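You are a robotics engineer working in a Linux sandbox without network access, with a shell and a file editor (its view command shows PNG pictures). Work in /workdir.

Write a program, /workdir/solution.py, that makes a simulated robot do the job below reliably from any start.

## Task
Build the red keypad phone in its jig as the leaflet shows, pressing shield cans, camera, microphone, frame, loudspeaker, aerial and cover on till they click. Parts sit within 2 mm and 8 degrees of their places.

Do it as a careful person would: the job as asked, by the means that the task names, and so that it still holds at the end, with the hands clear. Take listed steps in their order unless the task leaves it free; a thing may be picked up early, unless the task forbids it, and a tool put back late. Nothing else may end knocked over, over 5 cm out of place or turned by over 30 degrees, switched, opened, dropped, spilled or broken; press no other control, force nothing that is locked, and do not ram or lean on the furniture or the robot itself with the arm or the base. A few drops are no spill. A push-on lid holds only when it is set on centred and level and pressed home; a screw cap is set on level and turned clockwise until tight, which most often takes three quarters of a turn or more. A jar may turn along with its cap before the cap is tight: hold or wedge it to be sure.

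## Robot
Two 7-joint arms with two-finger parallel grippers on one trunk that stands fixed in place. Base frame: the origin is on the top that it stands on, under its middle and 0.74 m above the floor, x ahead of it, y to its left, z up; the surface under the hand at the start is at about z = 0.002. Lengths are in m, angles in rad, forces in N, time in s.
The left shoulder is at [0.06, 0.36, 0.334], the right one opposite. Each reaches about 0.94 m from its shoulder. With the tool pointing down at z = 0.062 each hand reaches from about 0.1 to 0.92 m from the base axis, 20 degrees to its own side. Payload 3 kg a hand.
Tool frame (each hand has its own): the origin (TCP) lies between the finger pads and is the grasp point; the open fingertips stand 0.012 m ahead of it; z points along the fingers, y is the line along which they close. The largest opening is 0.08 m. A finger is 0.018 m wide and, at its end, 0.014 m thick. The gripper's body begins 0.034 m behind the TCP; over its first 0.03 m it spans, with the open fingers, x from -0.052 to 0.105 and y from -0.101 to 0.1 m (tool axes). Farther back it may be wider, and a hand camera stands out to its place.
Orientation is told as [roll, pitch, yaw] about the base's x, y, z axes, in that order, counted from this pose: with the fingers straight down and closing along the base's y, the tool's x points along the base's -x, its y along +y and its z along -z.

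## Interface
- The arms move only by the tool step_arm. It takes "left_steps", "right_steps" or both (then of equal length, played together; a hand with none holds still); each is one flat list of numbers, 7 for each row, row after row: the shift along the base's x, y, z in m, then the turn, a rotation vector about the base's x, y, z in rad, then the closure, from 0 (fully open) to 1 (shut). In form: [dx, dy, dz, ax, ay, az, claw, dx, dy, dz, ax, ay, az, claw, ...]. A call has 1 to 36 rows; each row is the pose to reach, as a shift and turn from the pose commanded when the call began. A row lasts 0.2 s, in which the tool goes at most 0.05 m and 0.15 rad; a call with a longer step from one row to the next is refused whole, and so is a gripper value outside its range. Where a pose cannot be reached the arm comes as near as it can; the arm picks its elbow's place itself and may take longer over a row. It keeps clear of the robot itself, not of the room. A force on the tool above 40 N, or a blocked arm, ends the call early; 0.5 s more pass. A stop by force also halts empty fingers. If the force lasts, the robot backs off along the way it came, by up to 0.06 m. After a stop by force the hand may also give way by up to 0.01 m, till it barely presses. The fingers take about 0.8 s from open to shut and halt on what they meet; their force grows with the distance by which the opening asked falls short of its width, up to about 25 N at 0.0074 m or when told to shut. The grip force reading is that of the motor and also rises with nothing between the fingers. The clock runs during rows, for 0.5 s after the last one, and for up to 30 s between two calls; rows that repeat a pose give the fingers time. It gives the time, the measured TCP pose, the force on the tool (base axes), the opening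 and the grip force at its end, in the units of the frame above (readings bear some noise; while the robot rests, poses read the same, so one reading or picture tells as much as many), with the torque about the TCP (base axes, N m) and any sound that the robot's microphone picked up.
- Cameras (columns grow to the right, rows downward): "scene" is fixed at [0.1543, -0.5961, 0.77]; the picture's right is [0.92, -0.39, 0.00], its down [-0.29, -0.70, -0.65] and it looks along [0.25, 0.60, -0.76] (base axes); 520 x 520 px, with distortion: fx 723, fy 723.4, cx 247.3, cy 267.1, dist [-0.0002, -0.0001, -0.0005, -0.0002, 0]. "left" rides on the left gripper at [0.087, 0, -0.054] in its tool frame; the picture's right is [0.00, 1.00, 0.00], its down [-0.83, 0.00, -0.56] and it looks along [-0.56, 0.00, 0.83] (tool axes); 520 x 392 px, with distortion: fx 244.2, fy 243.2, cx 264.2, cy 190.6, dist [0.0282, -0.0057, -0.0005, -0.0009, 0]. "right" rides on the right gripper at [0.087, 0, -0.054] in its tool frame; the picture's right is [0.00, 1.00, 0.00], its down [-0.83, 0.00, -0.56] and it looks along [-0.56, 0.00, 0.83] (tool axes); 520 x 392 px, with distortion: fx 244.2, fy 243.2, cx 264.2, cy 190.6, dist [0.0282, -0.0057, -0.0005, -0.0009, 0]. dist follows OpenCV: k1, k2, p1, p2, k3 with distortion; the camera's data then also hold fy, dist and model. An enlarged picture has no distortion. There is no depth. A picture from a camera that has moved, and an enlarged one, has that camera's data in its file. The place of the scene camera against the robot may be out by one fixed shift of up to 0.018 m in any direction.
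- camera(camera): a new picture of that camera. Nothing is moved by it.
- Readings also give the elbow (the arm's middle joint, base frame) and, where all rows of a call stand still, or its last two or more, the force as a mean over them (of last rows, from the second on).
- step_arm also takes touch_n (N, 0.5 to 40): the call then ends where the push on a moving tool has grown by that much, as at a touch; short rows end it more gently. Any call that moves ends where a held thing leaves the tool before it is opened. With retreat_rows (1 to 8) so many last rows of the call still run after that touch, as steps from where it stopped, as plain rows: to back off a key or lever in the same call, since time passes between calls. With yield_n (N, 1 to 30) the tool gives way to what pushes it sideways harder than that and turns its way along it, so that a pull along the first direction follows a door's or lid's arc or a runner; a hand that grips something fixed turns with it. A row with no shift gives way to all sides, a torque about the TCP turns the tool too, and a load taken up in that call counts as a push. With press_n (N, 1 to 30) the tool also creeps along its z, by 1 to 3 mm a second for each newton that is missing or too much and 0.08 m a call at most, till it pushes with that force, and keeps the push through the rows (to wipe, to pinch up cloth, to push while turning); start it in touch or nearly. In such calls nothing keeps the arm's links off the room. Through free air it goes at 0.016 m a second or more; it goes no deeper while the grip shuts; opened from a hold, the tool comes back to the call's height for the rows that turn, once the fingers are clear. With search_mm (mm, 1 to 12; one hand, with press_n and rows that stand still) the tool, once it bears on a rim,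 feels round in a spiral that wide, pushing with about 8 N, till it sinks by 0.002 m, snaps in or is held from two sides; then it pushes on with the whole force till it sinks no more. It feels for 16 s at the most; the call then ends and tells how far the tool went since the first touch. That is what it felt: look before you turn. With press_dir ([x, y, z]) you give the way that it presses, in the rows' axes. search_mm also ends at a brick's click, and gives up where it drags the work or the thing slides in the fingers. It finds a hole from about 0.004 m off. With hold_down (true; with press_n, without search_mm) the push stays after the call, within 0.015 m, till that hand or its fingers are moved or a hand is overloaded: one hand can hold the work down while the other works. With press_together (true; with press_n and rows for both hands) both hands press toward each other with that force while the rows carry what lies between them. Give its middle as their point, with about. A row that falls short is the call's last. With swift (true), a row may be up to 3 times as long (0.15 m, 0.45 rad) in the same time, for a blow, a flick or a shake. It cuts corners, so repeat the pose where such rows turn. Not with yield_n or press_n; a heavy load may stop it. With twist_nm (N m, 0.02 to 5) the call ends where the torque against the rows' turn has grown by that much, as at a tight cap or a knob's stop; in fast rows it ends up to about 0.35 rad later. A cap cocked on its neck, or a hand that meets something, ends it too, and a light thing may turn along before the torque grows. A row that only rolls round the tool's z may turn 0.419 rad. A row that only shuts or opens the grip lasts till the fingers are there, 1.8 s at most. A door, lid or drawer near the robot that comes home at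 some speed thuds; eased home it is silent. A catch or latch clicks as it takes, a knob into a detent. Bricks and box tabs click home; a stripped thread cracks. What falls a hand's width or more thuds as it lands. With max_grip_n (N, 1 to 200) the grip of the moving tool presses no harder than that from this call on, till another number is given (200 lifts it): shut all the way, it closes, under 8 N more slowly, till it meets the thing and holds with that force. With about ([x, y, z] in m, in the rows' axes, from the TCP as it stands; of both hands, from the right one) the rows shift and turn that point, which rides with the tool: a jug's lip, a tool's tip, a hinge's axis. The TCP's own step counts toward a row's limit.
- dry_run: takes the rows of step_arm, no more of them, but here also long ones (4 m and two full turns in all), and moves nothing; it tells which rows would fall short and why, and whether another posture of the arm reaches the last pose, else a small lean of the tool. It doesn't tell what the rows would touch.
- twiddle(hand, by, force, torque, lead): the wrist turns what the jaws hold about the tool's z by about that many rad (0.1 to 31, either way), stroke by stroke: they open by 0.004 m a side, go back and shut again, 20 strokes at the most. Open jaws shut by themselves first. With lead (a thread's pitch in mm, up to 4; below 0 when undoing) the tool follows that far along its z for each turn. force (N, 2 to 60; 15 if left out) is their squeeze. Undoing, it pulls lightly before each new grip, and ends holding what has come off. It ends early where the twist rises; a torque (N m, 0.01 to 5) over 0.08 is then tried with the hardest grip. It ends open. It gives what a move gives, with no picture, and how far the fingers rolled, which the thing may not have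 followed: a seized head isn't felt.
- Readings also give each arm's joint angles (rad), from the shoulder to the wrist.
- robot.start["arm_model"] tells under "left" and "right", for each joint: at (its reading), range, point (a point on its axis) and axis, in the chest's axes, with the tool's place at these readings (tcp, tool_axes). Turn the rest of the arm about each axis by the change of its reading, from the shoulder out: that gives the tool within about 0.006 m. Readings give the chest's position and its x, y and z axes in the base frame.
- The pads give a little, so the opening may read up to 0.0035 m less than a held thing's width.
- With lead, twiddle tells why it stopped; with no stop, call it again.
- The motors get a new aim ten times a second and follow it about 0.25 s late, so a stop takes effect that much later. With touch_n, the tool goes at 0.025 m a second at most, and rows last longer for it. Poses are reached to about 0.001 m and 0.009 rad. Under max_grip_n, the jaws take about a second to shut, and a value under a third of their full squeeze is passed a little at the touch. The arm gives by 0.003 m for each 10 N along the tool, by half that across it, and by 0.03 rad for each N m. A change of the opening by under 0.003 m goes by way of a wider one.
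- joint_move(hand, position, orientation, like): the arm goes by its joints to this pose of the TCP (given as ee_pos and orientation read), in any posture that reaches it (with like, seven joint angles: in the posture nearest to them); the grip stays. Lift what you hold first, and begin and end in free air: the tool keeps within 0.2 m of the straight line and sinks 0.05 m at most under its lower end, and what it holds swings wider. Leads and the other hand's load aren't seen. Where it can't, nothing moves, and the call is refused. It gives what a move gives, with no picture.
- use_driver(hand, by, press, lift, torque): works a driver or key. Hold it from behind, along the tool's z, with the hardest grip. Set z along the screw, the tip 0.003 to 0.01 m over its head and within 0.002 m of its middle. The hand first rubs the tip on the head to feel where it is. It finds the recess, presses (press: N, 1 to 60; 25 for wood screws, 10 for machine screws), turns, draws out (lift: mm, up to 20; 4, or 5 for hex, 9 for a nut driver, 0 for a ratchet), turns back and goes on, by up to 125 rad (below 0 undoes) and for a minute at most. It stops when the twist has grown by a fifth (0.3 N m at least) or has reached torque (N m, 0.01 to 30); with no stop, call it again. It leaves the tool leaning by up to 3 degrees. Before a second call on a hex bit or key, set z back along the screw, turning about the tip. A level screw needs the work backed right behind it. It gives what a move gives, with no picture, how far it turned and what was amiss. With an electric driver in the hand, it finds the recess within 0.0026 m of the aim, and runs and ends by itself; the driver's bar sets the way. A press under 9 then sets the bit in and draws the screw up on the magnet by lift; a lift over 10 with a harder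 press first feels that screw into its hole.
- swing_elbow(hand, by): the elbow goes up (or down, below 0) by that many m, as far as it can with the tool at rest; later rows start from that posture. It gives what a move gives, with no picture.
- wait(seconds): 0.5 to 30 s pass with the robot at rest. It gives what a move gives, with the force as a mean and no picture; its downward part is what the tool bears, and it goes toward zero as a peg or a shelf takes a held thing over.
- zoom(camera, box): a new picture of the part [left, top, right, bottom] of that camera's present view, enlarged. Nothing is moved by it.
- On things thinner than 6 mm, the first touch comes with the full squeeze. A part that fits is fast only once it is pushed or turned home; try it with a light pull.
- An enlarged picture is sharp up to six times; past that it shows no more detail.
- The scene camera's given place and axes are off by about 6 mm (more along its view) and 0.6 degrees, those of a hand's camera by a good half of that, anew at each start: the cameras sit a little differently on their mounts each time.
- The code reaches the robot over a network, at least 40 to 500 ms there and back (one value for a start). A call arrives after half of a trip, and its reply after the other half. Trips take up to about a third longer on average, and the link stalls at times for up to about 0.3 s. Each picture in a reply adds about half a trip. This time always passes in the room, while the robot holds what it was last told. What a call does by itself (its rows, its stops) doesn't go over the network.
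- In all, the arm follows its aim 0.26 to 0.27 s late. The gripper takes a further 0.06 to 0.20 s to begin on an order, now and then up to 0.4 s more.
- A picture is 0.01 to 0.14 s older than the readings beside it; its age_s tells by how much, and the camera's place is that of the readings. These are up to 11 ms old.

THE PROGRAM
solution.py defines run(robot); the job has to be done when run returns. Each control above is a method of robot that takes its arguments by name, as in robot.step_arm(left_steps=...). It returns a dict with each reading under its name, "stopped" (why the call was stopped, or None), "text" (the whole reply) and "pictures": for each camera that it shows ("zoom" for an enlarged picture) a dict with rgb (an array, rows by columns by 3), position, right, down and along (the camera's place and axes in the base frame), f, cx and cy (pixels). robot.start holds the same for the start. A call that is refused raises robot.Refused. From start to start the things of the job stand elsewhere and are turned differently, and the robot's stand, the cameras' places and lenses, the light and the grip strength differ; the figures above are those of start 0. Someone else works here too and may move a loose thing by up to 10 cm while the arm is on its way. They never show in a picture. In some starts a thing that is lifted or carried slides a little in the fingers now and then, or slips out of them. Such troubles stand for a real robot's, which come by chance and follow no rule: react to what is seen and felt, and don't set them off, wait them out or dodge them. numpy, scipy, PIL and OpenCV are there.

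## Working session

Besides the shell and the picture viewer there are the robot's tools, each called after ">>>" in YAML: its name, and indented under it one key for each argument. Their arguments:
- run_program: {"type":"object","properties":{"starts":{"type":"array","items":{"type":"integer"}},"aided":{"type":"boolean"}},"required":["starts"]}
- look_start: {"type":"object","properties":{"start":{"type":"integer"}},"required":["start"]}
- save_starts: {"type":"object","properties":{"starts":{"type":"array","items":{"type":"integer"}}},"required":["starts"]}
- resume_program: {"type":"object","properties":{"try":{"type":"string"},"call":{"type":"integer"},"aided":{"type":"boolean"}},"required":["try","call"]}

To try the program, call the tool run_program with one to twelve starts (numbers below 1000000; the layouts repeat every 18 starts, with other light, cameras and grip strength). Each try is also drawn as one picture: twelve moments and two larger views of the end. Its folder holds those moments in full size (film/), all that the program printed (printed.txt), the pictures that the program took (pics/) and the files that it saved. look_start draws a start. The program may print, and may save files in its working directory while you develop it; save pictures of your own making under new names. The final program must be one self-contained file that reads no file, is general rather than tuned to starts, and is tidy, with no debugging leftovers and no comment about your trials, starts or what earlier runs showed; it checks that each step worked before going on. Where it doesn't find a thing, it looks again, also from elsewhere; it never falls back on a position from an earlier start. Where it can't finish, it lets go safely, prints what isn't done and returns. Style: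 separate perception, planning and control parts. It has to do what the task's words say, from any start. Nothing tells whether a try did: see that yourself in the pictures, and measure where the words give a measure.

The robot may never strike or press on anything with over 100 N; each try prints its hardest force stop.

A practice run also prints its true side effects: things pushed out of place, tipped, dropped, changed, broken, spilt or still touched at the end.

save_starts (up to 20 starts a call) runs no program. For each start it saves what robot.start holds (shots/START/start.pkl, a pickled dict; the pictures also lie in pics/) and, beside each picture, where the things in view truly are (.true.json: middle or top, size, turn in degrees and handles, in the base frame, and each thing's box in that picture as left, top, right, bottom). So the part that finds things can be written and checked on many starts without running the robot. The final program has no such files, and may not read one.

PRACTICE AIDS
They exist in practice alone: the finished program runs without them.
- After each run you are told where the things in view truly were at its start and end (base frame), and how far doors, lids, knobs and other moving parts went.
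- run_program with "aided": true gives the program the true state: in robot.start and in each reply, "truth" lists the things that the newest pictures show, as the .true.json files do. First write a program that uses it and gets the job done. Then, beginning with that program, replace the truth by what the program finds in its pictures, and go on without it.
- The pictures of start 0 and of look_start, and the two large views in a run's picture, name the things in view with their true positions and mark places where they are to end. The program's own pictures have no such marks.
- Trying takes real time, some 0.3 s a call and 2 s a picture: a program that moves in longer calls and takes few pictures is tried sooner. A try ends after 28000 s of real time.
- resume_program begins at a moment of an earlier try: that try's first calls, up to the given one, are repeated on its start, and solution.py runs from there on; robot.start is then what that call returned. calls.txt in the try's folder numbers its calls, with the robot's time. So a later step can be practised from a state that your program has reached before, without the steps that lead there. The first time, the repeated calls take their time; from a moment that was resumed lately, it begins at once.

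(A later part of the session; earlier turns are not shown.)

View /workdir/tmp/a.png

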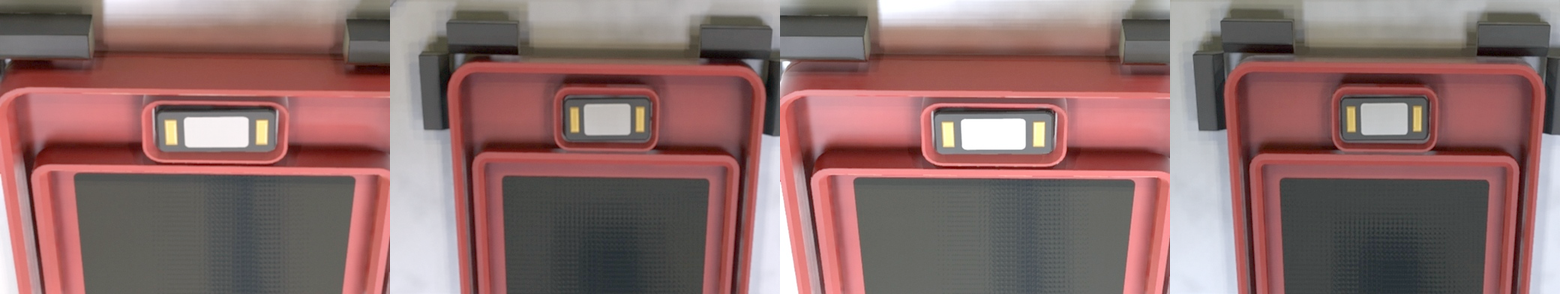

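```bash
cd /workdir && wc -l src/*.py && cat src/a_base.py src/b_parts.py
```

```text
   101 src/a_base.py
   266 src/b_models.py
   109 src/b_parts.py
   277 src/c_see.py
   191 src/d_find.py
   269 src/d_survey.py
    95 src/e_kin.py
   284 src/f_plan.py
   410 src/f_task.py
   302 src/g_hand.py
   486 src/h_job.py
  2790 total
"""Builds the red keypad phone in its jig.

Lengths are in millimetres and angles in radians; only the calls to the robot use metres.
Sections: geometry, part models, perception, planning, control, the job.
"""
import itertools
from dataclasses import dataclass, field, replace

import cv2
import numpy as np
from scipy.ndimage import binary_opening, distance_transform_edt, gaussian_filter1d, label, map_coordinates
from scipy.optimize import least_squares
from scipy.sparse.csgraph import dijkstra
from scipy.spatial import cKDTree
from scipy.spatial.transform import Rotation

# ======================================================================================
# Geometry: poses are 4 x 4 matrices
# ======================================================================================

UP = np.array([0.0, 0.0, 1.0])
FINGERS_DOWN = np.diag([-1.0, 1.0, -1.0, 1.0])


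def pose(position=(0, 0, 0), turn=(0, 0, 0)):
    """Pose from a position and a rotation vector."""
    T = np.eye(4)
    T[:3, :3] = cv2.Rodrigues(np.array(turn, float))[0]
    T[:3, 3] = position
    return T


def flat(x, y, z=0.0, yaw=0.0):
    return pose((x, y, z), (0, 0, yaw))


def inverse(T):
    out = np.eye(4)
    out[:3, :3] = T[:3, :3].T
    out[:3, 3] = -T[:3, :3].T @ T[:3, 3]
    return out


def apply(T, points):
    return np.asarray(points, float) @ T[:3, :3].T + T[:3, 3]


def shifted(T, shift):
    """T moved along the base axes."""
    out = T.copy()
    out[:3, 3] += shift
    return out


def raised(T, height):
    return shifted(T, (0, 0, height))


def at_height(T, z):
    return raised(T, z - T[2, 3])


def rotvec(R):
    return Rotation.from_matrix(R[:3, :3]).as_rotvec()


def yaw_of(T):
    return np.arctan2(T[1, 0] - T[0, 1], T[0, 0] + T[1, 1])


def tilt_of(T):
    return np.arccos(np.clip(T[2, 2], -1, 1))


def levelled(T):
    return flat(*T[:3, 3], yaw_of(T))


def wrap(angle, period=2 * np.pi):
    return (angle + period / 2) % period - period / 2


def unit(v):
    return v / np.maximum(np.linalg.norm(v, axis=-1, keepdims=True), 1e-12)


def tool_down(x, y, z, yaw):
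    return flat(x, y, z, yaw) @ FINGERS_DOWN


def levelled_tool(T):
    return levelled(T @ FINGERS_DOWN) @ FINGERS_DOWN


def between(A, B, share):
    """Pose on the straight way from A to B."""
    T = pose(turn=share * rotvec(B[:3, :3] @ A[:3, :3].T)) @ A
    T[:3, 3] = A[:3, 3] + share * (B[:3, 3] - A[:3, 3])
    return T


# ======================================================================================
# The build, in the leaflet's order
# ======================================================================================

TABLE_TOP, MAT_TOP, TRAY_TOP = 0.0, 2.0, 6.0
CLICK_RISE = 1.5  # a part lies this much higher before it has clicked
ACROSS, ALONG = 0, 1  # the part's axis along which the fingers close


@dataclass
class Grip:
    axis: int
    tip: float  # height of the fingertips over the part's underside
    shifts: tuple = (0,)  # of the fingers along the gripped sides
    squeeze: float = 3.0


@dataclass
class Press:
    spot: tuple  # on the part
    axis: int
    force: float  # the most that it bears, in newtons


@dataclass(eq=False)
class Thing:
    name: str
    model: Model
    rest: float = MAT_TOP  # the usual height of its underside
    pose: np.ndarray = None
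    leads: list = field(default_factory=list)  # further places where it may be
    hauled: bool = False

    @property
    def place(self):
        return self.pose


@dataclass(eq=False)
class Part(Thing):
    host: Thing = None
    seat: tuple = None  # in the host's frame
    grips: list = None
    press: Press = None
    tray: Thing = None
    placed: bool = False  # let go at its place
    clicked: bool = False
    fitted: bool = False  # seen to be home
    shaken: bool = False  # it may have come loose since
    tries: int = 0
    presses: int = 0  # since it was last set down
    nudges: int = 0
    misses: int = 0  # looks in a row that did not show it clearly
    doubts: int = 0  # such looks at the place where it is now thought to be
    failed_grasps: list = field(default_factory=list)

    @property
    def place(self):
        """Where it belongs."""
        fitted = isinstance(self.host, Part) and self.host.fitted
        return levelled(self.host.pose if fitted else self.host.place) @ flat(*self.seat)

    @property
    def mouth(self):
        """Where it is let go."""
        return raised(self.place, CLICK_RISE - 0.7 if self.press else 0)


def phone_kit():
    """The jig, the two trays and the parts."""
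    jig = Thing("jig", jig_model())
    wide, small = Thing("wide tray", tray_model(236)), Thing("small tray", tray_model(186))
    parts = []

    def add(name, model, tray, host, seat, grips, press=None, on_stand=13.1):
        parts.append(Part(name, model, on_stand if tray else MAT_TOP, host=host, seat=seat, grips=grips, press=press, tray=tray))
        return parts[-1]

    spread = (0, -15, 15, -30, 30)
    shell = add("front shell", shell_model(), None, jig, (0, 0, 10), [Grip(ACROSS, 1.5, spread)])
    add("earpiece", earpiece_model(), small, shell, (0, 54.3, 1.7), [Grip(ACROSS, 0.6, (-4.8, 4.8))])
    add("display", display_model(), wide, shell, (0, 17.1, 1.9), [Grip(ALONG, 0.7), Grip(ACROSS, 0.5)])
    add("keypad", keypad_model(), wide, shell, (0, -38.5, 0.2), [Grip(ACROSS, 2.7), Grip(ALONG, 2.7)])
    board = add("circuit board", board_model(), wide, shell, (0, 0, 5.0), [Grip(ACROSS, -0.5, spread[:3])])
    add("small shield can", can_model(15, 13, 2.6), small, board, (13.5, 29, 1.1),
        [Grip(ALONG, 0.4), Grip(ACROSS, 0.4)], Press((0, 0, 2.4), ALONG, 14), on_stand=11.3)
    add("large shield can", can_model(24, 20, 2.6), None, board, (-9, 29, 1.1),
        [Grip(ALONG, 0.5, (0, -5, 5)), Grip(ACROSS, 0.5, (0, -5, 5))], Press((0, 0, 2.4), ALONG, 14))
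    add("microphone", microphone_model(), small, board, (14, -53, 1.1),
        [Grip(ACROSS, 0, (5, -5)), Grip(ALONG, 0, (5, -5))], Press((0, 0, 2.3), ACROSS, 12))
    add("camera", camera_model(), small, board, (0, 50, 1.1),
        [Grip(ACROSS, 1, (5, -5)), Grip(ALONG, 1, (5, -5))], Press((0, 0, 5.7), ACROSS, 12))
    frame = add("inner frame", frame_model(), None, board, (0, 0, 1.1),
                [Grip(ACROSS, 2.5, spread)], Press((0, -1, 3.8), ACROSS, 18))
    add("aerial", aerial_model(), small, frame, (0, -54.4, 4.4),
        [Grip(ALONG, 1.6), Grip(ACROSS, 1.6)], Press((0, 0, 4.1), ACROSS, 5))
    add("vibration motor", motor_model(), small, frame, (14.7, 20, 3.8), [Grip(ALONG, 0.4)])
    add("loudspeaker", loudspeaker_model(), small, frame, (-8, 26, 3.8),
        [Grip(ALONG, 1.6), Grip(ACROSS, 1.6)], Press((0, 0, 5.3), ALONG, 10))
    add("SIM card", sim_model(), small, frame, (0, -22, 2.6),
        [Grip(ALONG, -1.2, squeeze=2), Grip(ACROSS, -3, squeeze=2)])
    add("torch", torch_model(), small, frame, (15, 54, 3.8), [Grip(ACROSS, 2.8), Grip(ALONG, 2.8)])
    add("earphone jack", jack_model(), small, frame, (-15.4, 52.4, 3.8), [Grip(ACROSS, 2.5), Grip(ALONG, 2.5)])
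    add("battery", battery_model(), None, frame, (0, -19.1, 3.8), [Grip(ACROSS, 3.3), Grip(ALONG, 3.3)])
    add("back cover", cover_model(), None, shell, (0, 0, 7.5),
        [Grip(ACROSS, 4, spread)], Press((0, 0, 10.7), ALONG, 25))
    return jig, [wide, small], parts
```

```bash
cd /workdir && cat src/d_survey.py
```

```text
# ======================================================================================
# Perception: the bench
# ======================================================================================

TALLEST, LEAFLET_SLOPE = 275.0, 1.38


def is_marking(model, T, view, others):
    """Whether what looks like the thing at T has rather the colours that another one bears there."""
    points = apply(T, model.face_points)
    seen = view.sample(view.project(points)[None], 1.0)[0]
    own = colour_match(seen, model.colours[model.face_owners]).mean()
    for other, place in others:
        labels = other.label_at(apply(inverse(place), points))
        if other.radius > model.radius and np.mean(colour_match(seen, other.colours[labels]) * other.known[labels]) > own + 0.05:
            return True
    return False


def sightings(model, sheets, rest, enough=0.6, others=()):
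    """The places where the pictures may show the thing, as (score, pose), the likeliest first."""
    found = []
    for sheet in list(sheets):
        for match, T in sheet.search(model, rest, 3):
            views = [view for view in sheet.views if view.sees(model.rim(T)).mean() > 0.1]
            if views and match > 0.25:
                result = fit(model, T, views, 1.5 + model.radius / 20)
                found.append((match * result.score / (1 + 2 * is_marking(model, result.pose, views[0], others)), result.pose))
        if any(score > enough for score, _ in found):
            sheets.insert(0, sheets.pop(sheets.index(sheet)))
            break
    return sorted(found, key=lambda sighting: -sighting[0])


def locate(model, thought, view):
    """The merit and pose of the best match for a thing that lies a short way at most from where it is thought to."""
    as_thought = fit(model, thought, [view])
    leads = sightings(model, [close_sheet(view, model, thought, 16)], thought[2, 3])
    merit, T = max([(as_thought.score**3, as_thought.pose), *leads], key=lambda lead: lead[0])
    return merit, model.turned_to(T, yaw_of(thought))


def apart(A, B):
    return np.linalg.norm(A[:2, 3] - B[:2, 3])


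def is_low(rgb):
    """Nothing tall on the bench is blue or green."""
    return is_green(rgb) | ((rgb[..., 2] > 1.6 * rgb[..., 0]) & (rgb[..., 2] > 60))


def beyond(model, T, points):
    """How far the points lie outside the thing's outline, seen from above; negative inside."""
    local = (points[..., :2] - T[:2, 3]) @ levelled(T)[:2, :2]
    return np.max(np.abs(local) - model.size[:2] / 2, axis=-1)


def covers(model, T, points, margin=0.0):
    return beyond(model, T, points) < margin


def top_of(model, T):
    return T[2, 3] + model.size[2] + model.radius * np.sin(tilt_of(T))


class Ground:
    """Where the mats lie, where they are bare, and what stands tall on them."""

    CELL = 2.5
    CORNER = np.array([0.0, -1000.0])
    SHAPE = (400, 800)

    def __init__(self, views):
        self.views = views
        xy = np.moveaxis(np.indices(self.SHAPE), 0, -1) * self.CELL + self.CORNER
        self.points = np.dstack([xy, np.full(self.SHAPE, MAT_TOP)])
        self.blue, self.green = (self._large_areas(test) for test in (is_blue, is_green))
        self.blue_mat, self.green_mat = self._hull(self.blue), self._hull(self.green)

    def _large_areas(self, test):
        seen = np.any([view.shows(test, self.points) for view in self.views], axis=0)
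        labels, _ = label(binary_opening(seen, iterations=2))
        return (labels > 0) & (np.bincount(labels.ravel())[labels] * self.CELL**2 > 9000)

    def _hull(self, cells):
        hull = np.zeros(self.SHAPE, np.uint8)
        if cells.any():
            cv2.fillConvexPoly(hull, cv2.convexHull(np.int32(np.argwhere(cells)[:, ::-1])), 1)
        return hull > 0

    def cell_of(self, points):
        cells = np.round((points[..., :2] - self.CORNER) / self.CELL).astype(int)
        return tuple(np.moveaxis(np.clip(cells, 0, np.array(self.SHAPE) - 1), -1, 0))

    def height_at(self, points):
        cells = self.cell_of(points)
        return MAT_TOP * (self.blue_mat[cells] | self.green_mat[cells])

    def tall_things(self, flat_things, where):
        """Heights at the points of all that hides the mats and is not known to be flat."""
        blue_zone, green_zone = (np.maximum.accumulate(mat, axis=0) for mat in (self.blue_mat, self.green_mat))
        green_zone = np.maximum.accumulate(green_zone[:, ::-1], axis=1)[:, ::-1]
        hidden = (blue_zone | green_zone) & ~self.blue & ~self.green
        for model, T in flat_things:
            hidden &= ~covers(model, T, self.points, 6)
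        hidden = binary_opening(hidden, iterations=4)
        ahead = np.cumsum(hidden, axis=0)
        depth = (ahead - np.maximum.accumulate(ahead * ~hidden, axis=0)) * self.CELL
        limit = np.where(blue_zone, np.minimum(LEAFLET_SLOPE * depth, TALLEST), TALLEST * hidden)
        heights = limit[self.cell_of(where)]
        for z in np.arange(TALLEST, 20, -15):
            points = np.dstack([where, np.full(heights.shape, z)])
            past = [view.shows(is_low, points) for view in self.views]
            heights[np.any(past, axis=0) & (heights > z)] = z
        return heights


class Bench:
    """What is known of the things on the bench."""

    def __init__(self):
        self.jig, self.trays, self.parts = phone_kit()
        self.ground = None
        self.stands = []  # the pedestals that the parts have left

    def loose(self):
        return [part for part in self.parts if not part.fitted]

    def things(self, but=()):
        known = [thing for thing in [self.jig, *self.trays, *self.parts] if thing.pose is not None]
        return [(thing.model, thing.pose) for thing in known if thing not in but] + self.stands

    def neighbours(self, part, T):
        """The other parts that may hide some of this one at T."""
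        return [(other.model, other.pose) for other in self.parts if other is not part and other.pose is not None
                and apart(other.pose, T) < other.model.radius + part.model.radius + 8]

    def close_to(self, part, T):
        """The stray parts that the fingers may meet when they go for this one at T."""
        return [other for other in self.parts if other is not part and other.pose is not None and not other.placed
                and not self.stands_on_tray(other) and covers(other.model, other.pose, part.model.rim(T), 18).any()]

    def find_jig(self, sheets):
        leads = sightings(self.jig.model, sheets, MAT_TOP)
        if leads and leads[0][0] > 0.4:
            self.jig.pose = self.jig.model.turned_to(leads[0][1], -np.pi / 2)
        return self.jig.pose is not None

    def find_part(self, part, sheets, least):
        """Takes the best sighting that is at least this good. Of poses that look alike, it keeps the part's own."""
        leads = [T for score, T in sightings(part.model, sheets, part.rest, others=self.things(but=[part])) if score > least]
        if leads:
            yaw = -np.pi / 2 if part.pose is None else yaw_of(part.pose)
            part.leads = [T for i, T in enumerate(leads) if all(apart(T, before) > 12 for before in leads[:i])][:4]
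            part.leads = [part.model.turned_to(T, yaw) for T in part.leads]
            part.pose = part.leads.pop(0)
        return bool(leads)

    def find_trays(self, sheets):
        for tray in self.trays:
            own = [part.pose[:3, 3] for part in self.loose() if part.tray is tray and part.pose is not None]
            leads = [(score * covers(tray.model, T, np.reshape(own, (-1, 3)), -8).sum(), T)
                     for score, T in sightings(tray.model, sheets, MAT_TOP, enough=1.0)]
            score, T = max(leads, key=lambda lead: lead[0], default=(0, None))
            if score > 0.2 * max(len(own), 1):
                tray.pose = tray.model.turned_to(T, -np.pi / 2)

    def take_stock(self, sheets):
        for part in self.parts:
            self.find_part(part, sheets, 0.25)
        self.find_trays(sheets)
        for part in self.parts:
            if part.pose is not None and part.tray and part.tray.pose is not None:
                part.pose = part.model.turned_to(part.pose, yaw_of(part.tray.pose))

    @staticmethod
    def stands_on_tray(part):
        tray = part.tray
        return (tray is not None and tray.pose is not None and abs(part.pose[2, 3] - part.rest) < 2
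                and covers(tray.model, tray.pose, part.pose[:3, 3]))

    def lies_on_a_part(self, part):
        return any(covers(other.model, other.pose, part.pose[:3, 3]) for other in self.parts
                   if other is not part and other.pose is not None and other.pose[2, 3] < part.pose[2, 3])

    def move_with_load(self, carrier, T):
        """Notes that a tray or the jig has gone to T, and with it all that lies on it."""
        def moved_on(place):
            return T @ inverse(carrier.pose) @ place if covers(carrier.model, carrier.pose, place[:3, 3]) else place

        self.stands = [(model, moved_on(place)) for model, place in self.stands]
        for part in self.parts:
            part.pose = None if part.pose is None else moved_on(part.pose)
        carrier.pose = T

    def blocker(self, part):
        """A stray part that lies on this one or on the jig."""
        for other in self.parts:
            if other is not part and other.pose is not None and not other.placed and (other.model.radius < 40 or other.tries):
                rim = other.model.rim(other.pose)
                on_part = other.model.radius < part.model.radius and covers(part.model, part.pose, rim, 3).any()
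                if on_part or covers(self.jig.model, self.jig.pose, rim, -1).any():
                    return other
        return None

    def laid_after(self, part):
        return [(other.model, other.place) for other in self.parts[self.parts.index(part) + 1:] if other.placed]

    def shake(self):
        """Notes that the fitted parts that still lie open to view have to be checked again."""
        for part in self.parts:
            if part.fitted:
                depths = depths_in(self.laid_after(part), self.ground, apply(part.pose, part.model.face_points))
                part.shaken = np.mean(depths < 0) > 0.35
        for part in self.parts:
            part.fitted &= not part.shaken

    def measure_hosts(self, part, looks):
        """Fits the parts that carry others anew, as they shift a little under each press."""
        if part.model.radius > 60:
            align(self.jig.model, self.jig.pose, looks, self.neighbours(self.jig, self.jig.pose) + [(part.model, part.place)])
            return
        part.host.pose = align(part.host.model, part.host.pose, looks, self.neighbours(part.host, part.host.pose))
        log("   host", part.host.name, desc(inverse(self.jig.pose) @ part.host.pose))
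        for other in self.parts:
            if other.fitted and other.model.radius < 60:
                other.pose = other.place
            elif other.fitted and other is not part.host and any(guest.host is other for guest in self.loose()):
                result = fit(other.model, other.pose, [views[-1] for views in looks], 1.0, LEVEL, self.neighbours(other, other.pose))
                log("   host", other.name, desc(inverse(self.jig.pose) @ result.pose), "sup %.2f vis %.2f" % (result.support, result.visible))
                if result.support > 0.5 and result.visible > 0.08:
                    other.pose = between(other.pose, result.pose, 0.6)

    def drop(self, part):
        """Takes a part that was lost in the air to lie on what is under it."""
        T = levelled(part.pose)
        part.pose = at_height(T, np.median(self.heights_under(part, T)))

    def heights_under(self, part, T):
        return depths_in(self.things(but=[part]), self.ground, part.model.rim(T) * [1, 1, 0])


def twist(part):
    return abs(wrap(yaw_of(part.model.turned_to(part.pose, yaw_of(part.place))) - yaw_of(part.place)))


def misfit(part):
    """How far the part's outline lies from its place: sideways, and upward."""
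    off = part.model.rim(part.model.turned_to(part.pose, yaw_of(part.place))) - part.model.rim(part.place)
    return np.linalg.norm(off.mean(0)[:2]) + part.model.radius * twist(part) / 2, off[:, 2].max()


def would_click_askew(part):
    return part.press and not part.clicked and twist(part) > 0.085 + 0.003 * part.tries


def lies_in_place(part):
    """Whether the part is in its pocket, or, if it has yet to click, in the pocket's mouth."""
    sideways, up = misfit(part)
    if part.press:
        return sideways < (3.0 if part.clicked else 1.7) and up < CLICK_RISE + 1.4 and not would_click_askew(part)
    return max(sideways, up) < 1.2 + 0.25 * min(part.nudges, 2)


def lies_near_place(part):
    sideways, up = misfit(part)
    return sideways < 3.5 and up < 5 and not would_click_askew(part)
```

```bash
cd /workdir && cat src/h_job.py
```

```text
# ======================================================================================
# The job
# ======================================================================================

WALLS = (425.0, 525.0)  # the far and the left wall are no nearer than this to the jig's middle
LEAFLET = 170.0  # nor is the leaflet's foot
MOST_TRIES = 16  # for each part
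STEEP_VIEW, SIDE_VIEW = (205, 0.17), (115, 0.7)  # the camera's height over a thing, and its angle to the vertical


class Builder:
    def __init__(self, robot):
        self.link, self.room, self.bench = Link(robot), Room(), Bench()
        self.arms = Arms(self.link, self.room)

    # ---------------------------------------------------------------- looking round

    def assume_room(self, far_wall, left_wall, leaflet):
        slope = LEAFLET_SLOPE * (self.room.ground[..., 0] - leaflet)
        self.room.furnish(far_wall, left_wall, np.clip(slope, 0, TALLEST))

    def overview(self, x, y):
        """A wide picture of the bench round the spot, and enlarged ones."""
        choice = station(self.arms.free(), x, y)
        if choice is None:
            raise Trouble("no hand gets to a place to look from")
        hand = self.arms.use(choice[0])
        hand.open_up()
        hand.go(choice[1])
        return hand.overview()

    @staticmethod
    def sheet(tiles):
        return Sheet(tiles, tiles[0].camera[:3, 3] + [10, 0, 0], np.array([220, 300]), 0.55)

    def survey(self):
        """Finds the jig, looks at the whole bench, calibrates the cameras, and finds all that lies there."""
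        left, right = (hand.tool[1, 3] for hand in self.arms.hands)
        for hand in self.arms.hands:
            hand.shift((min(0, 400 - hand.tool[0, 3]), 0, 380 - hand.tool[2, 3]))
        self.assume_room(690, max(left + 150, 530), 430)
        self.arms.choose_parking((300, (left + right) / 2))
        looks = []
        for aside in (50, -200, 250, 50):
            look = self.attempt(self.overview, 250, (left + right) / 2 + aside)
            looks += [look] if look else []
            if look and self.bench.find_jig([self.sheet(look[1])]):
                break
        else:
            raise Trouble("the jig is not to be seen")
        x, y = self.bench.jig.pose[:2, 3]
        self.assume_room(x + WALLS[0], y + WALLS[1], x + LEAFLET)
        self.arms.choose_parking((x, y))
        looks += filter(None, [self.attempt(self.overview, x + dx, y + dy) for dx, dy in STATIONS[:-1]])
        self.calibrate()
        self.bench.take_stock([self.sheet(tiles) for _, tiles in looks])
        self.bench.ground = Ground([wide for wide, _ in looks])
        heights = self.bench.ground.tall_things(self.bench.things(), self.room.ground)
        self.room.furnish(x + WALLS[0], y + WALLS[1], heights)
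        return True

    def look_at_jig(self, hand, T):
        self.arms.use(hand).go(T)
        if not len(hand.eye.blues):
            hand.zoom(PICTURE / 2, 1)
        return hand.look(self.bench.jig.pose[:3, 3] + 10 * UP, 75)

    def calibrate(self):
        """Calibrates the cameras on the jig. A hand that hardly gets round the jig is kept for need."""
        jig = self.bench.jig
        rounds = {hand: calibration_poses(hand, jig) for hand in self.arms.free()}
        enough = min(9, max(map(len, rounds.values())))
        for hand in sorted(rounds, key=lambda hand: hand.reluctance):
            poses = rounds[hand] if len(rounds[hand]) >= enough or self.arms.unfit else []
            views = list(filter(None, [self.attempt(self.look_at_jig, hand, T) for T in poses]))
            result = calibrate(jig.model, jig.pose, views) if len(views) > 2 else None
            log("calibrated", hand.side, len(views), result and (desc(result.pose), "sup %.2f" % result.support), (inverse(NOMINAL_MOUNT) @ hand.eye.mount)[:3, 3], 1000 * rotvec(inverse(NOMINAL_MOUNT) @ hand.eye.mount), "%.4f" % hand.eye.focal_gain, np.std(hand.eye.differences or [[0]], axis=0)[:3])
            keep("calibration_" + hand.side, views, jig=jig.pose)
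            if result and result.support > 0.5:
                jig.pose = result.pose
            else:
                self.arms.unfit.append(hand)
                hand.reluctance += 20

    def search(self, part):
        """Takes the next lead for a part that is not where it was thought to be, or looks for new ones."""
        if part.leads:
            part.pose = part.leads.pop(0)
            return
        middle = self.bench.jig.pose[:2, 3]
        near = middle if part.pose is None else part.pose[:2, 3]
        sheets = []
        for spot in sorted(middle + np.array(STATIONS), key=lambda spot: np.linalg.norm(spot - near)):
            look = self.attempt(self.overview, *spot)
            if look:
                sheets.insert(0, self.sheet(look[1]))
                if self.bench.find_part(part, sheets[:1], 0.5):
                    return
        if not self.bench.find_part(part, sheets, 0.2):
            raise Trouble(f"the {part.name} is not to be seen")

    # ---------------------------------------------------------------- measuring

    @staticmethod
    def look_from(hand, point, yaw, height, slant, unlike=None):
        T = vantage(hand, point, yaw, height, slant, unlike)
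        if T is None:
            raise Trouble(f"the {hand.side} hand cannot look there")
        hand.go(T)

    @staticmethod
    def look_at(hand, part, T, spare=3.0):
        return hand.look(apply(T, (0, 0, part.model.size[2] / 2)), min(1.1 * part.model.radius + spare, 70 + spare))

    def update(self, part, hand):
        """Corrects a loose part's pose by a look from where the hand is."""
        merit, T = locate(part.model, part.pose, self.look_at(hand, part, part.pose, 14))
        log("   neighbour", part.name, "%.2f" % merit, desc(inverse(part.pose) @ T))
        if merit > 0.25:
            part.pose = T

    def pin_down(self, part, hand, yaw):
        """Measures a loose part from two sides. Returns the pictures; None if they do not show it clearly."""
        model, thought = part.model, part.pose
        yaw += (0, 1.6, -1.6)[part.misses % 3]
        hand.open_up()
        self.look_from(hand, thought[:3, 3], yaw, STEEP_VIEW[0], max(STEEP_VIEW[1], model.radius / 260))
        views = [self.look_at(hand, part, thought, 14)]
        merit, T = locate(model, thought, views[0])
        log("   steep %.2f" % merit, desc(inverse(thought) @ T))
        keep("steep_" + part.name, views[:merit < 0.3], T=thought)
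        score = 0.0
        if merit > 0.12:
            for other in self.bench.close_to(part, T):
                self.update(other, hand)
            self.look_from(hand, T[:3, 3], yaw, *SIDE_VIEW, unlike=views[0])
            views.append(self.look_at(hand, part, T, 10))
            cover = self.bench.neighbours(part, T)
            result = measure(model, T, views, cover)
            score = result.score
            log("   found", desc(result.pose), "sup %.2f like %.2f" % (result.support, result.likeness))
            keep("found_" + part.name, views, T=T, result=result.pose)
            if score > 0.6 - 0.07 * part.doubts:
                levels = part.rest, np.median(self.bench.heights_under(part, result.pose))
                part.pose = model.turned_to(laid_flat(model, result.pose, views, levels, cover), yaw_of(thought))
                part.misses, part.doubts, part.leads = 0, 0, []
                return views
        part.misses += 1
        part.doubts = (part.doubts + 1) % 3 if score > 0.25 + 0.15 * part.doubts else 0
        if not part.doubts:
            self.search(part)
        return None

    def inspect(self, part):
        """Measures a part that has been let go at its place, and the parts that carry it. False if it is not there."""
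        hand, looks = self.arms.working, []
        hand.open_up()
        for height, slant in (SIDE_VIEW, STEEP_VIEW):
            if looks or apart(hand.tool, part.place) > 45 or hand.tool[2, 3] > TRAVEL_HEIGHT + 10:
                self.look_from(hand, part.place[:3, 3], hand.yaw, height, slant, looks[0][0] if looks else None)
            looks.append([self.look_at(hand, part, part.place, 6)])
            if part.model.radius < 60:
                looks[-1].append(hand.look(raised(self.bench.jig.pose, 20)[:3, 3], 62))
        keep("set_" + part.name, [*looks[0], *looks[1]], place=part.place, cover=[(p.name, p.pose) for p in self.bench.parts if p.fitted])
        part.pose = part.place
        self.bench.measure_hosts(part, looks)
        result = measure(part.model, part.place, [looks[1][0], looks[0][0]], self.bench.neighbours(part, part.place))
        part.pose = result.pose if result.score > 0.35 else part.place
        log("   RESULT", part.name, (inverse(part.place) @ part.model.turned_to(result.pose, yaw_of(part.place)))[:3, 3], np.degrees(rotvec(inverse(part.place) @ part.model.turned_to(result.pose, yaw_of(part.place)))), "misfit %.2f %.2f" % misfit(part), "sup %.2f like %.2f" % (result.support, result.likeness))
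        return result.score > 0.35

    def in_hand(self, hand, part, held):
        """The part's pose in the tool's frame."""
        view = self.look_at(hand, part, hand.tool @ held)
        result = measure_held(part.model, view, held)
        log("   held", (inverse(held) @ result.pose)[:3, 3], np.degrees(rotvec(inverse(held) @ result.pose)), "sup %.2f" % result.support, "w %.2f" % hand.opening)
        keep("held_" + part.name, [view], held=held, result=result.pose)
        return result.pose

    # ---------------------------------------------------------------- handling

    def pick(self, part, grasp):
        """Grips and lifts the part; returns its pose in the tool's frame."""
        hand, tool = grasp.hand, grasp.tool_at(part.pose)
        part.failed_grasps.append(tool)
        hand.go(hover(tool), tool, then=grasp.onward)
        hand.set_opening(grasp.opening)
        hand.move_near(backed(tool, 8))
        if not hand.settle(raised(tool, 1.3 * grasp.grounded), 0.6, 0.3 if 2 < part.model.patches[0].z < 4.2 else 0.6):
            raise Trouble(f"the fingers meet something beside the {part.name}")
        if grasp.grounded:
            hand.touch_down(1)
        view = self.look_at(hand, part, part.pose)
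        cover = self.bench.neighbours(part, part.pose)
        last = fit(part.model, part.pose, [view], 1.5, KNOWN, cover, part.pose)
        log("   before grip", (inverse(part.pose) @ last.pose)[:3, 3], "sup %.2f" % last.support, "F %.1f" % hand.push)
        if last.support < 0.4 or apart(last.pose, part.pose) > max(1.6, part.model.radius / 12):
            keep("moved_" + part.name, [view], T=part.pose)
            raise Trouble(f"the {part.name} has moved")
        lying = last.pose
        held = inverse(grasp.hold) if grasp.opening > 80 else inverse(view.tool) @ lying @ flat(0, 0, 0, grasp.turn)
        hand.set_opening(grasp.width - grasp.squeeze, rows=8)
        hand.move_near(backed(hand.tool, 10))
        if not hand.holds(grasp.width, grasp.squeeze):
            raise Trouble(f"the {part.name} is not in the fingers")
        if part.tray and lying[2, 3] > 10 and not covers(self.bench.jig.model, self.bench.jig.pose, lying[:3, 3]):
            self.bench.stands.append((part.model, at_height(levelled(lying), 13.3 - part.model.size[2])))
        return held

    def lay(self, part, grasp, held, goal):
        """Carries the part to the goal and lets it go."""
        hand, things = grasp.hand, self.bench.things(but=[part])

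        def release():
            return release_pose(part, grasp, held, goal, things, self.bench.ground)

        load = np.vstack([part.model.rim(held)[::4], finger_points(grasp.width, grasp.width)[::40]])
        hand.planner.carry(load, carrying_height(things, load, (hand.tool, release())))
        try:
            hand.rise()
            held = self.in_hand(hand, part, held)
            hand.go(hover(release(), hand.planner.floor), release(), hover(release()))
            hand.move_near(raised(release(), 5))
            held = self.in_hand(hand, part, held)
            if not any(hand.settle(raised(release(), spare), 0.3, 0.5) for spare in (0, 1.2, 2.4)):
                raise Trouble(f"the {part.name} meets something")
            log("   release at", (inverse(goal) @ release() @ held)[:3, 3], "F %.1f" % hand.push)
        finally:
            part.pose = hand.tool @ held @ flat(0, 0, 0, -grasp.turn)
        hand.set_opening(grasp.width + SPARE - 1)
        hand.planner.carry()
        hand.move_near(raised(hand.tool, 12))

    def carry(self, part, grasp, goal):
        """Takes the part to the goal. If that fails while it is still in the fingers, it is laid back."""
        origin = part.pose @ flat(0, 0, 0, grasp.turn)
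        held = self.pick(part, grasp)
        part.clicked = False
        self.link.has_heard("snap")
        try:
            self.lay(part, grasp, held, goal)
        except Trouble:
            if grasp.hand.holds(grasp.width, grasp.squeeze):
                self.lay(part, grasp, held, origin)
            else:
                part.placed = misfit(part)[0] < 3
                self.bench.drop(part)
            raise
        part.failed_grasps.pop()

    def plan(self, part, goal, leaning=False):
        things = self.bench.things(but=[part])
        self.room.strew(things, self.bench.ground)
        return best_grasp(part, part.pose, goal, self.arms.free(), things, self.bench.ground, leaning)

    def plan_aside(self, part):
        """A grasp and a free place on the mat from which the part can be fitted."""
        things, ground, tried = self.bench.things(but=[part]), self.bench.ground, []
        if self.plan(part, None, leaning=True):
            for goal in free_places(part, part.place, self.bench.things(), ground, self.room):
                if len(tried) > 24:
                    break
                if all(apart(goal, T) > 50 or abs(wrap(yaw_of(goal) - yaw_of(T))) > 1 for T in tried):
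                    tried.append(goal)
                    onward = best_grasp(part, goal, part.place, self.arms.free(), things, ground)
                    grasp = onward and self.plan(part, goal, leaning=True)
                    if grasp:
                        return grasp, goal
        return None, None

    def move(self, part, aside=False):
        """Takes the part to its place, or else to the mat. Tells whether it has gone to its place."""
        views, seen_by = None, []
        for _ in range(10):
            if part.pose is None:
                self.search(part)
            if views and part.clicked and lies_in_place(part):
                return True
            grasp, goal = None if aside else self.plan(part, part.mouth), part.mouth
            direct = grasp is not None
            if views and not direct and not aside and self.draw_out(part):
                return False
            if not direct:
                grasp, goal = self.plan_aside(part)
            log("  plan", part.name, desc(part.pose), "direct" if direct else "aside", grasp and (grasp.hand.side, grasp.grip.axis, "cost %.1f open %.0f turn %.0f" % (grasp.cost, grasp.opening, np.degrees(grasp.turn)), desc(grasp.hold @ grasp.skew @ FINGERS_DOWN)))
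            if views and not grasp:
                return self.shove(part)
            if views and grasp.hand.eye in seen_by:
                self.arms.use(grasp.hand)
                self.carry(part, grasp, goal)
                return direct
            views = self.pin_down(part, *self.onlooker(part, grasp))
            seen_by = [*seen_by, views[0].eye] if views else []
        raise Trouble(f"the {part.name} cannot be pinned down")

    def onlooker(self, part, grasp):
        """The hand that is to measure the part, and its yaw."""
        if grasp:
            return self.arms.use(grasp.hand), yaw_of(grasp.tool_at(part.pose) @ FINGERS_DOWN)
        options = [(hand.reluctance, hand, vantage(hand, part.pose[:3, 3], 0.0, *SIDE_VIEW)) for hand in self.arms.free()]
        choice = cheapest([option for option in options if option[2] is not None])
        if choice is None:
            raise Trouble(f"the {part.name} is out of reach")
        return self.arms.use(choice[0]), yaw_of(choice[1] @ FINGERS_DOWN)

    def reach_for(self, choice, opening=0.0):
        """Brings the chosen hand along its way."""
        if choice is None:
            raise Trouble("no hand gets there")
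        hand, *poses = choice
        self.arms.use(hand).go(*poses)
        hand.set_opening(opening)
        for T in poses[1:]:
            hand.move_near(T)
        return hand

    def touch(self, part, spot, axis):
        """Brings a hand's shut fingers just over a spot on the part."""
        things = self.bench.things(but=[part])
        return self.reach_for(fingertip_on(self.arms.free(), spot, axis, things, self.bench.ground))

    def shove(self, part):
        """Shifts a part that cannot be gripped where it lies. Tells whether it has gone to its place."""
        if lies_near_place(part):
            self.nudge(part)
            return True
        ways = (self.slide_aside, self.push_aside)[::1 if self.bench.lies_on_a_part(part) else -1]
        if not any(way(part, self.bench.things(but=[part])) for way in ways):
            raise Trouble(f"there is no way to grip the {part.name}")
        return False

    def slide_aside(self, part, things):
        goal = roomier_place(part, things, self.bench.ground)
        log("  slide to", goal is not None and desc(goal))
        if goal is not None:
            self.slide(part, goal)
        return goal is not None

    def push_aside(self, part, things):
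        choice, shift = pushing(part, self.arms.free(), things, self.bench.ground)
        log("  push", choice and desc(choice[-1] @ FINGERS_DOWN), shift)
        if choice:
            self.reach_for(choice).drag(shift)
            part.pose = shifted(part.pose, shift)
        return bool(choice)

    def draw_out(self, part):
        """Gets a part away from an arm's base, with its tray if it stands on one. False if there is no way to."""
        hands, tray = self.arms.free(), part.tray
        away = from_base(hands, part.pose)
        if np.linalg.norm(away) > NEAR_BASE:
            return False
        if self.bench.stands_on_tray(part):
            return not tray.hauled and self.haul(tray, unit(away))
        choice = raking(part, hands, self.bench.things(but=[part]), self.bench.ground)
        log("  rake", choice and (choice[0].side, desc(choice[-1] @ FINGERS_DOWN)))
        if choice:
            self.rake(part, choice)
        return bool(choice)

    def rake(self, part, choice):
        """Sets one open finger down beside the part, and pushes it by closing the fingers."""
        hand, _, outside, T = choice
        along = unit((T[:3, 3] - part.pose[:3, 3]) @ T[:3, 1] * T[:3, 1])
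        try:
            self.reach_for(choice, FULL_OPENING).touch_down(1)
            hand.set_opening(2 * part.model.radius + 6, rows=16)
            hand.set_opening(2 * part.model.radius + 14)
            part.pose = shifted(part.pose, (FULL_OPENING / 2 - part.model.radius - 6) * along)
        finally:
            if hand.tool[2, 3] < outside[2, 3] + 1:
                hand.shift((0, 0, 5), pace=3)
                hand.shift((outside - T)[:3, 3], pace=6)

    def haul(self, tray, away):
        """Draws the tray out by one of its empty pedestals. False if there is no way to."""
        stands = [(model, T) for model, T in self.bench.stands if model.radius < 20 and covers(tray.model, tray.pose, T[:3, 3])]
        choice, shift = hauling(tray, stands, away, self.arms.free(), self.bench.things(but=[tray]), self.bench.ground)
        log("  haul", choice and (choice[0].side, desc(choice[-1] @ FINGERS_DOWN)), shift)
        if choice:
            tray.hauled = True
            hand = self.reach_for(choice, 28)
            hand.set_opening(0, rows=8)
            log("   pedestal", hand.opening)
            before = hand.tool
            hand.shift(shift, pace=2)
            self.bench.move_with_load(tray, shifted(tray.pose, (hand.tool - before)[:3, 3] * [1, 1, 0]))
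            hand.set_opening(28)
            hand.shift((0, 0, 15), pace=5)
        return bool(choice)

    def slide(self, part, goal, wiggle=0.0):
        """Slides the part to the goal under the shut fingers."""
        start = levelled(part.pose)
        spot = part.press.spot if part.press else (0, 0, part.model.size[2])
        hand = self.touch(part, start @ pose(spot), np.argmax(part.model.size[:2]))
        hand.drag((goal[:3, 3] - start[:3, 3]) * [1, 1, 0], wrap(yaw_of(goal) - yaw_of(start)), wiggle)
        part.pose = goal

    def nudge(self, part):
        """Eases a part that lies on the rim of its pocket into it."""
        part.pose = part.model.turned_to(part.pose, yaw_of(part.place))
        part.nudges, part.presses = part.nudges + 1, 0
        self.slide(part, part.place, wiggle=0.8)

    def press(self, part):
        """Presses the part home with the shut fingers, harder each time. Tells whether it has been heard to click."""
        spot = part.place @ pose(part.press.spot)
        spot = raised(spot, CLICK_RISE + max(0, depth_in(self.bench.laid_after(part), self.bench.ground, spot[None, :3, 3])))
        hand = self.touch(part, spot, part.press.axis)
        clicked = hand.press(part.press.force * (1 + part.presses / 2))
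        hand.shift((0, 0, 8), pace=4)
        return clicked

    def seat(self, part):
        """Checks a part that was let go at its place. Tells whether it lies well; if not, it is eased in or given up."""
        seen = self.inspect(part)
        if seen and lies_in_place(part) and part.presses < 2:
            return True
        part.placed = seen and lies_near_place(part) and part.nudges % 3 < 2
        if part.placed:
            self.nudge(part)
        else:
            part.nudges += seen
            print(f"the {part.name} has not gone into its place")
        return False

    def click(self, part):
        """Presses a part that lies in the mouth of its pocket till it clicks. Tells whether it has."""
        part.clicked = part.clicked or self.link.has_heard("snap")
        if not part.clicked and self.seat(part):
            part.clicked = self.link.has_heard("snap") or self.press(part)
            part.presses = 0 if part.clicked else part.presses + 1
            if not part.clicked:
                print(f"the {part.name} has not clicked")
        return part.clicked

    def install(self, part):
        """One try at getting the part into its place."""
        if part.pose is None:
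            self.search(part)
        blocker = self.bench.blocker(part)
        if blocker:
            self.move(blocker, aside=True)
            return
        if not part.placed:
            part.placed, part.presses = self.move(part), 0
        if part.placed and (not part.press or self.click(part)) and self.seat(part):
            if part.press and (part.shaken or misfit(part)[1] > CLICK_RISE - 0.3):
                self.press(part)
            part.fitted, part.shaken = True, False
            part.pose = at_height(levelled(part.pose), part.place[2, 3])

    def attempt(self, step, *arguments):
        """Runs a step. If it runs into trouble, the hands let go and the result is None."""
        try:
            return step(*arguments)
        except Trouble as trouble:
            print(trouble)
            for hand in self.arms.hands:
                hand.let_go()
            return None

    def build(self):
        while self.bench.loose() and self.bench.loose()[0].tries < MOST_TRIES:
            part = self.bench.loose()[0]
            part.tries += 1
            log("==", part.name, "clock", self.link.reply["clock"])
            self.attempt(self.install, part)
            if self.link.has_knocked(self.bench.jig.pose[:3, 3], 170) | self.link.has_heard("pop"):
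                print("the phone has been shaken")
                self.bench.shake()

    def finish(self):
        for hand in self.arms.hands:
            self.attempt(self.arms.park, hand)
        missing = [part.name for part in self.bench.loose()]
        print("Not fitted: " + ", ".join(missing) if missing else "The phone is built.")
        log("clock", self.link.reply["clock"])


def run(robot):
    builder = Builder(robot)
    if builder.attempt(builder.survey):
        builder.build()
    builder.finish()
```

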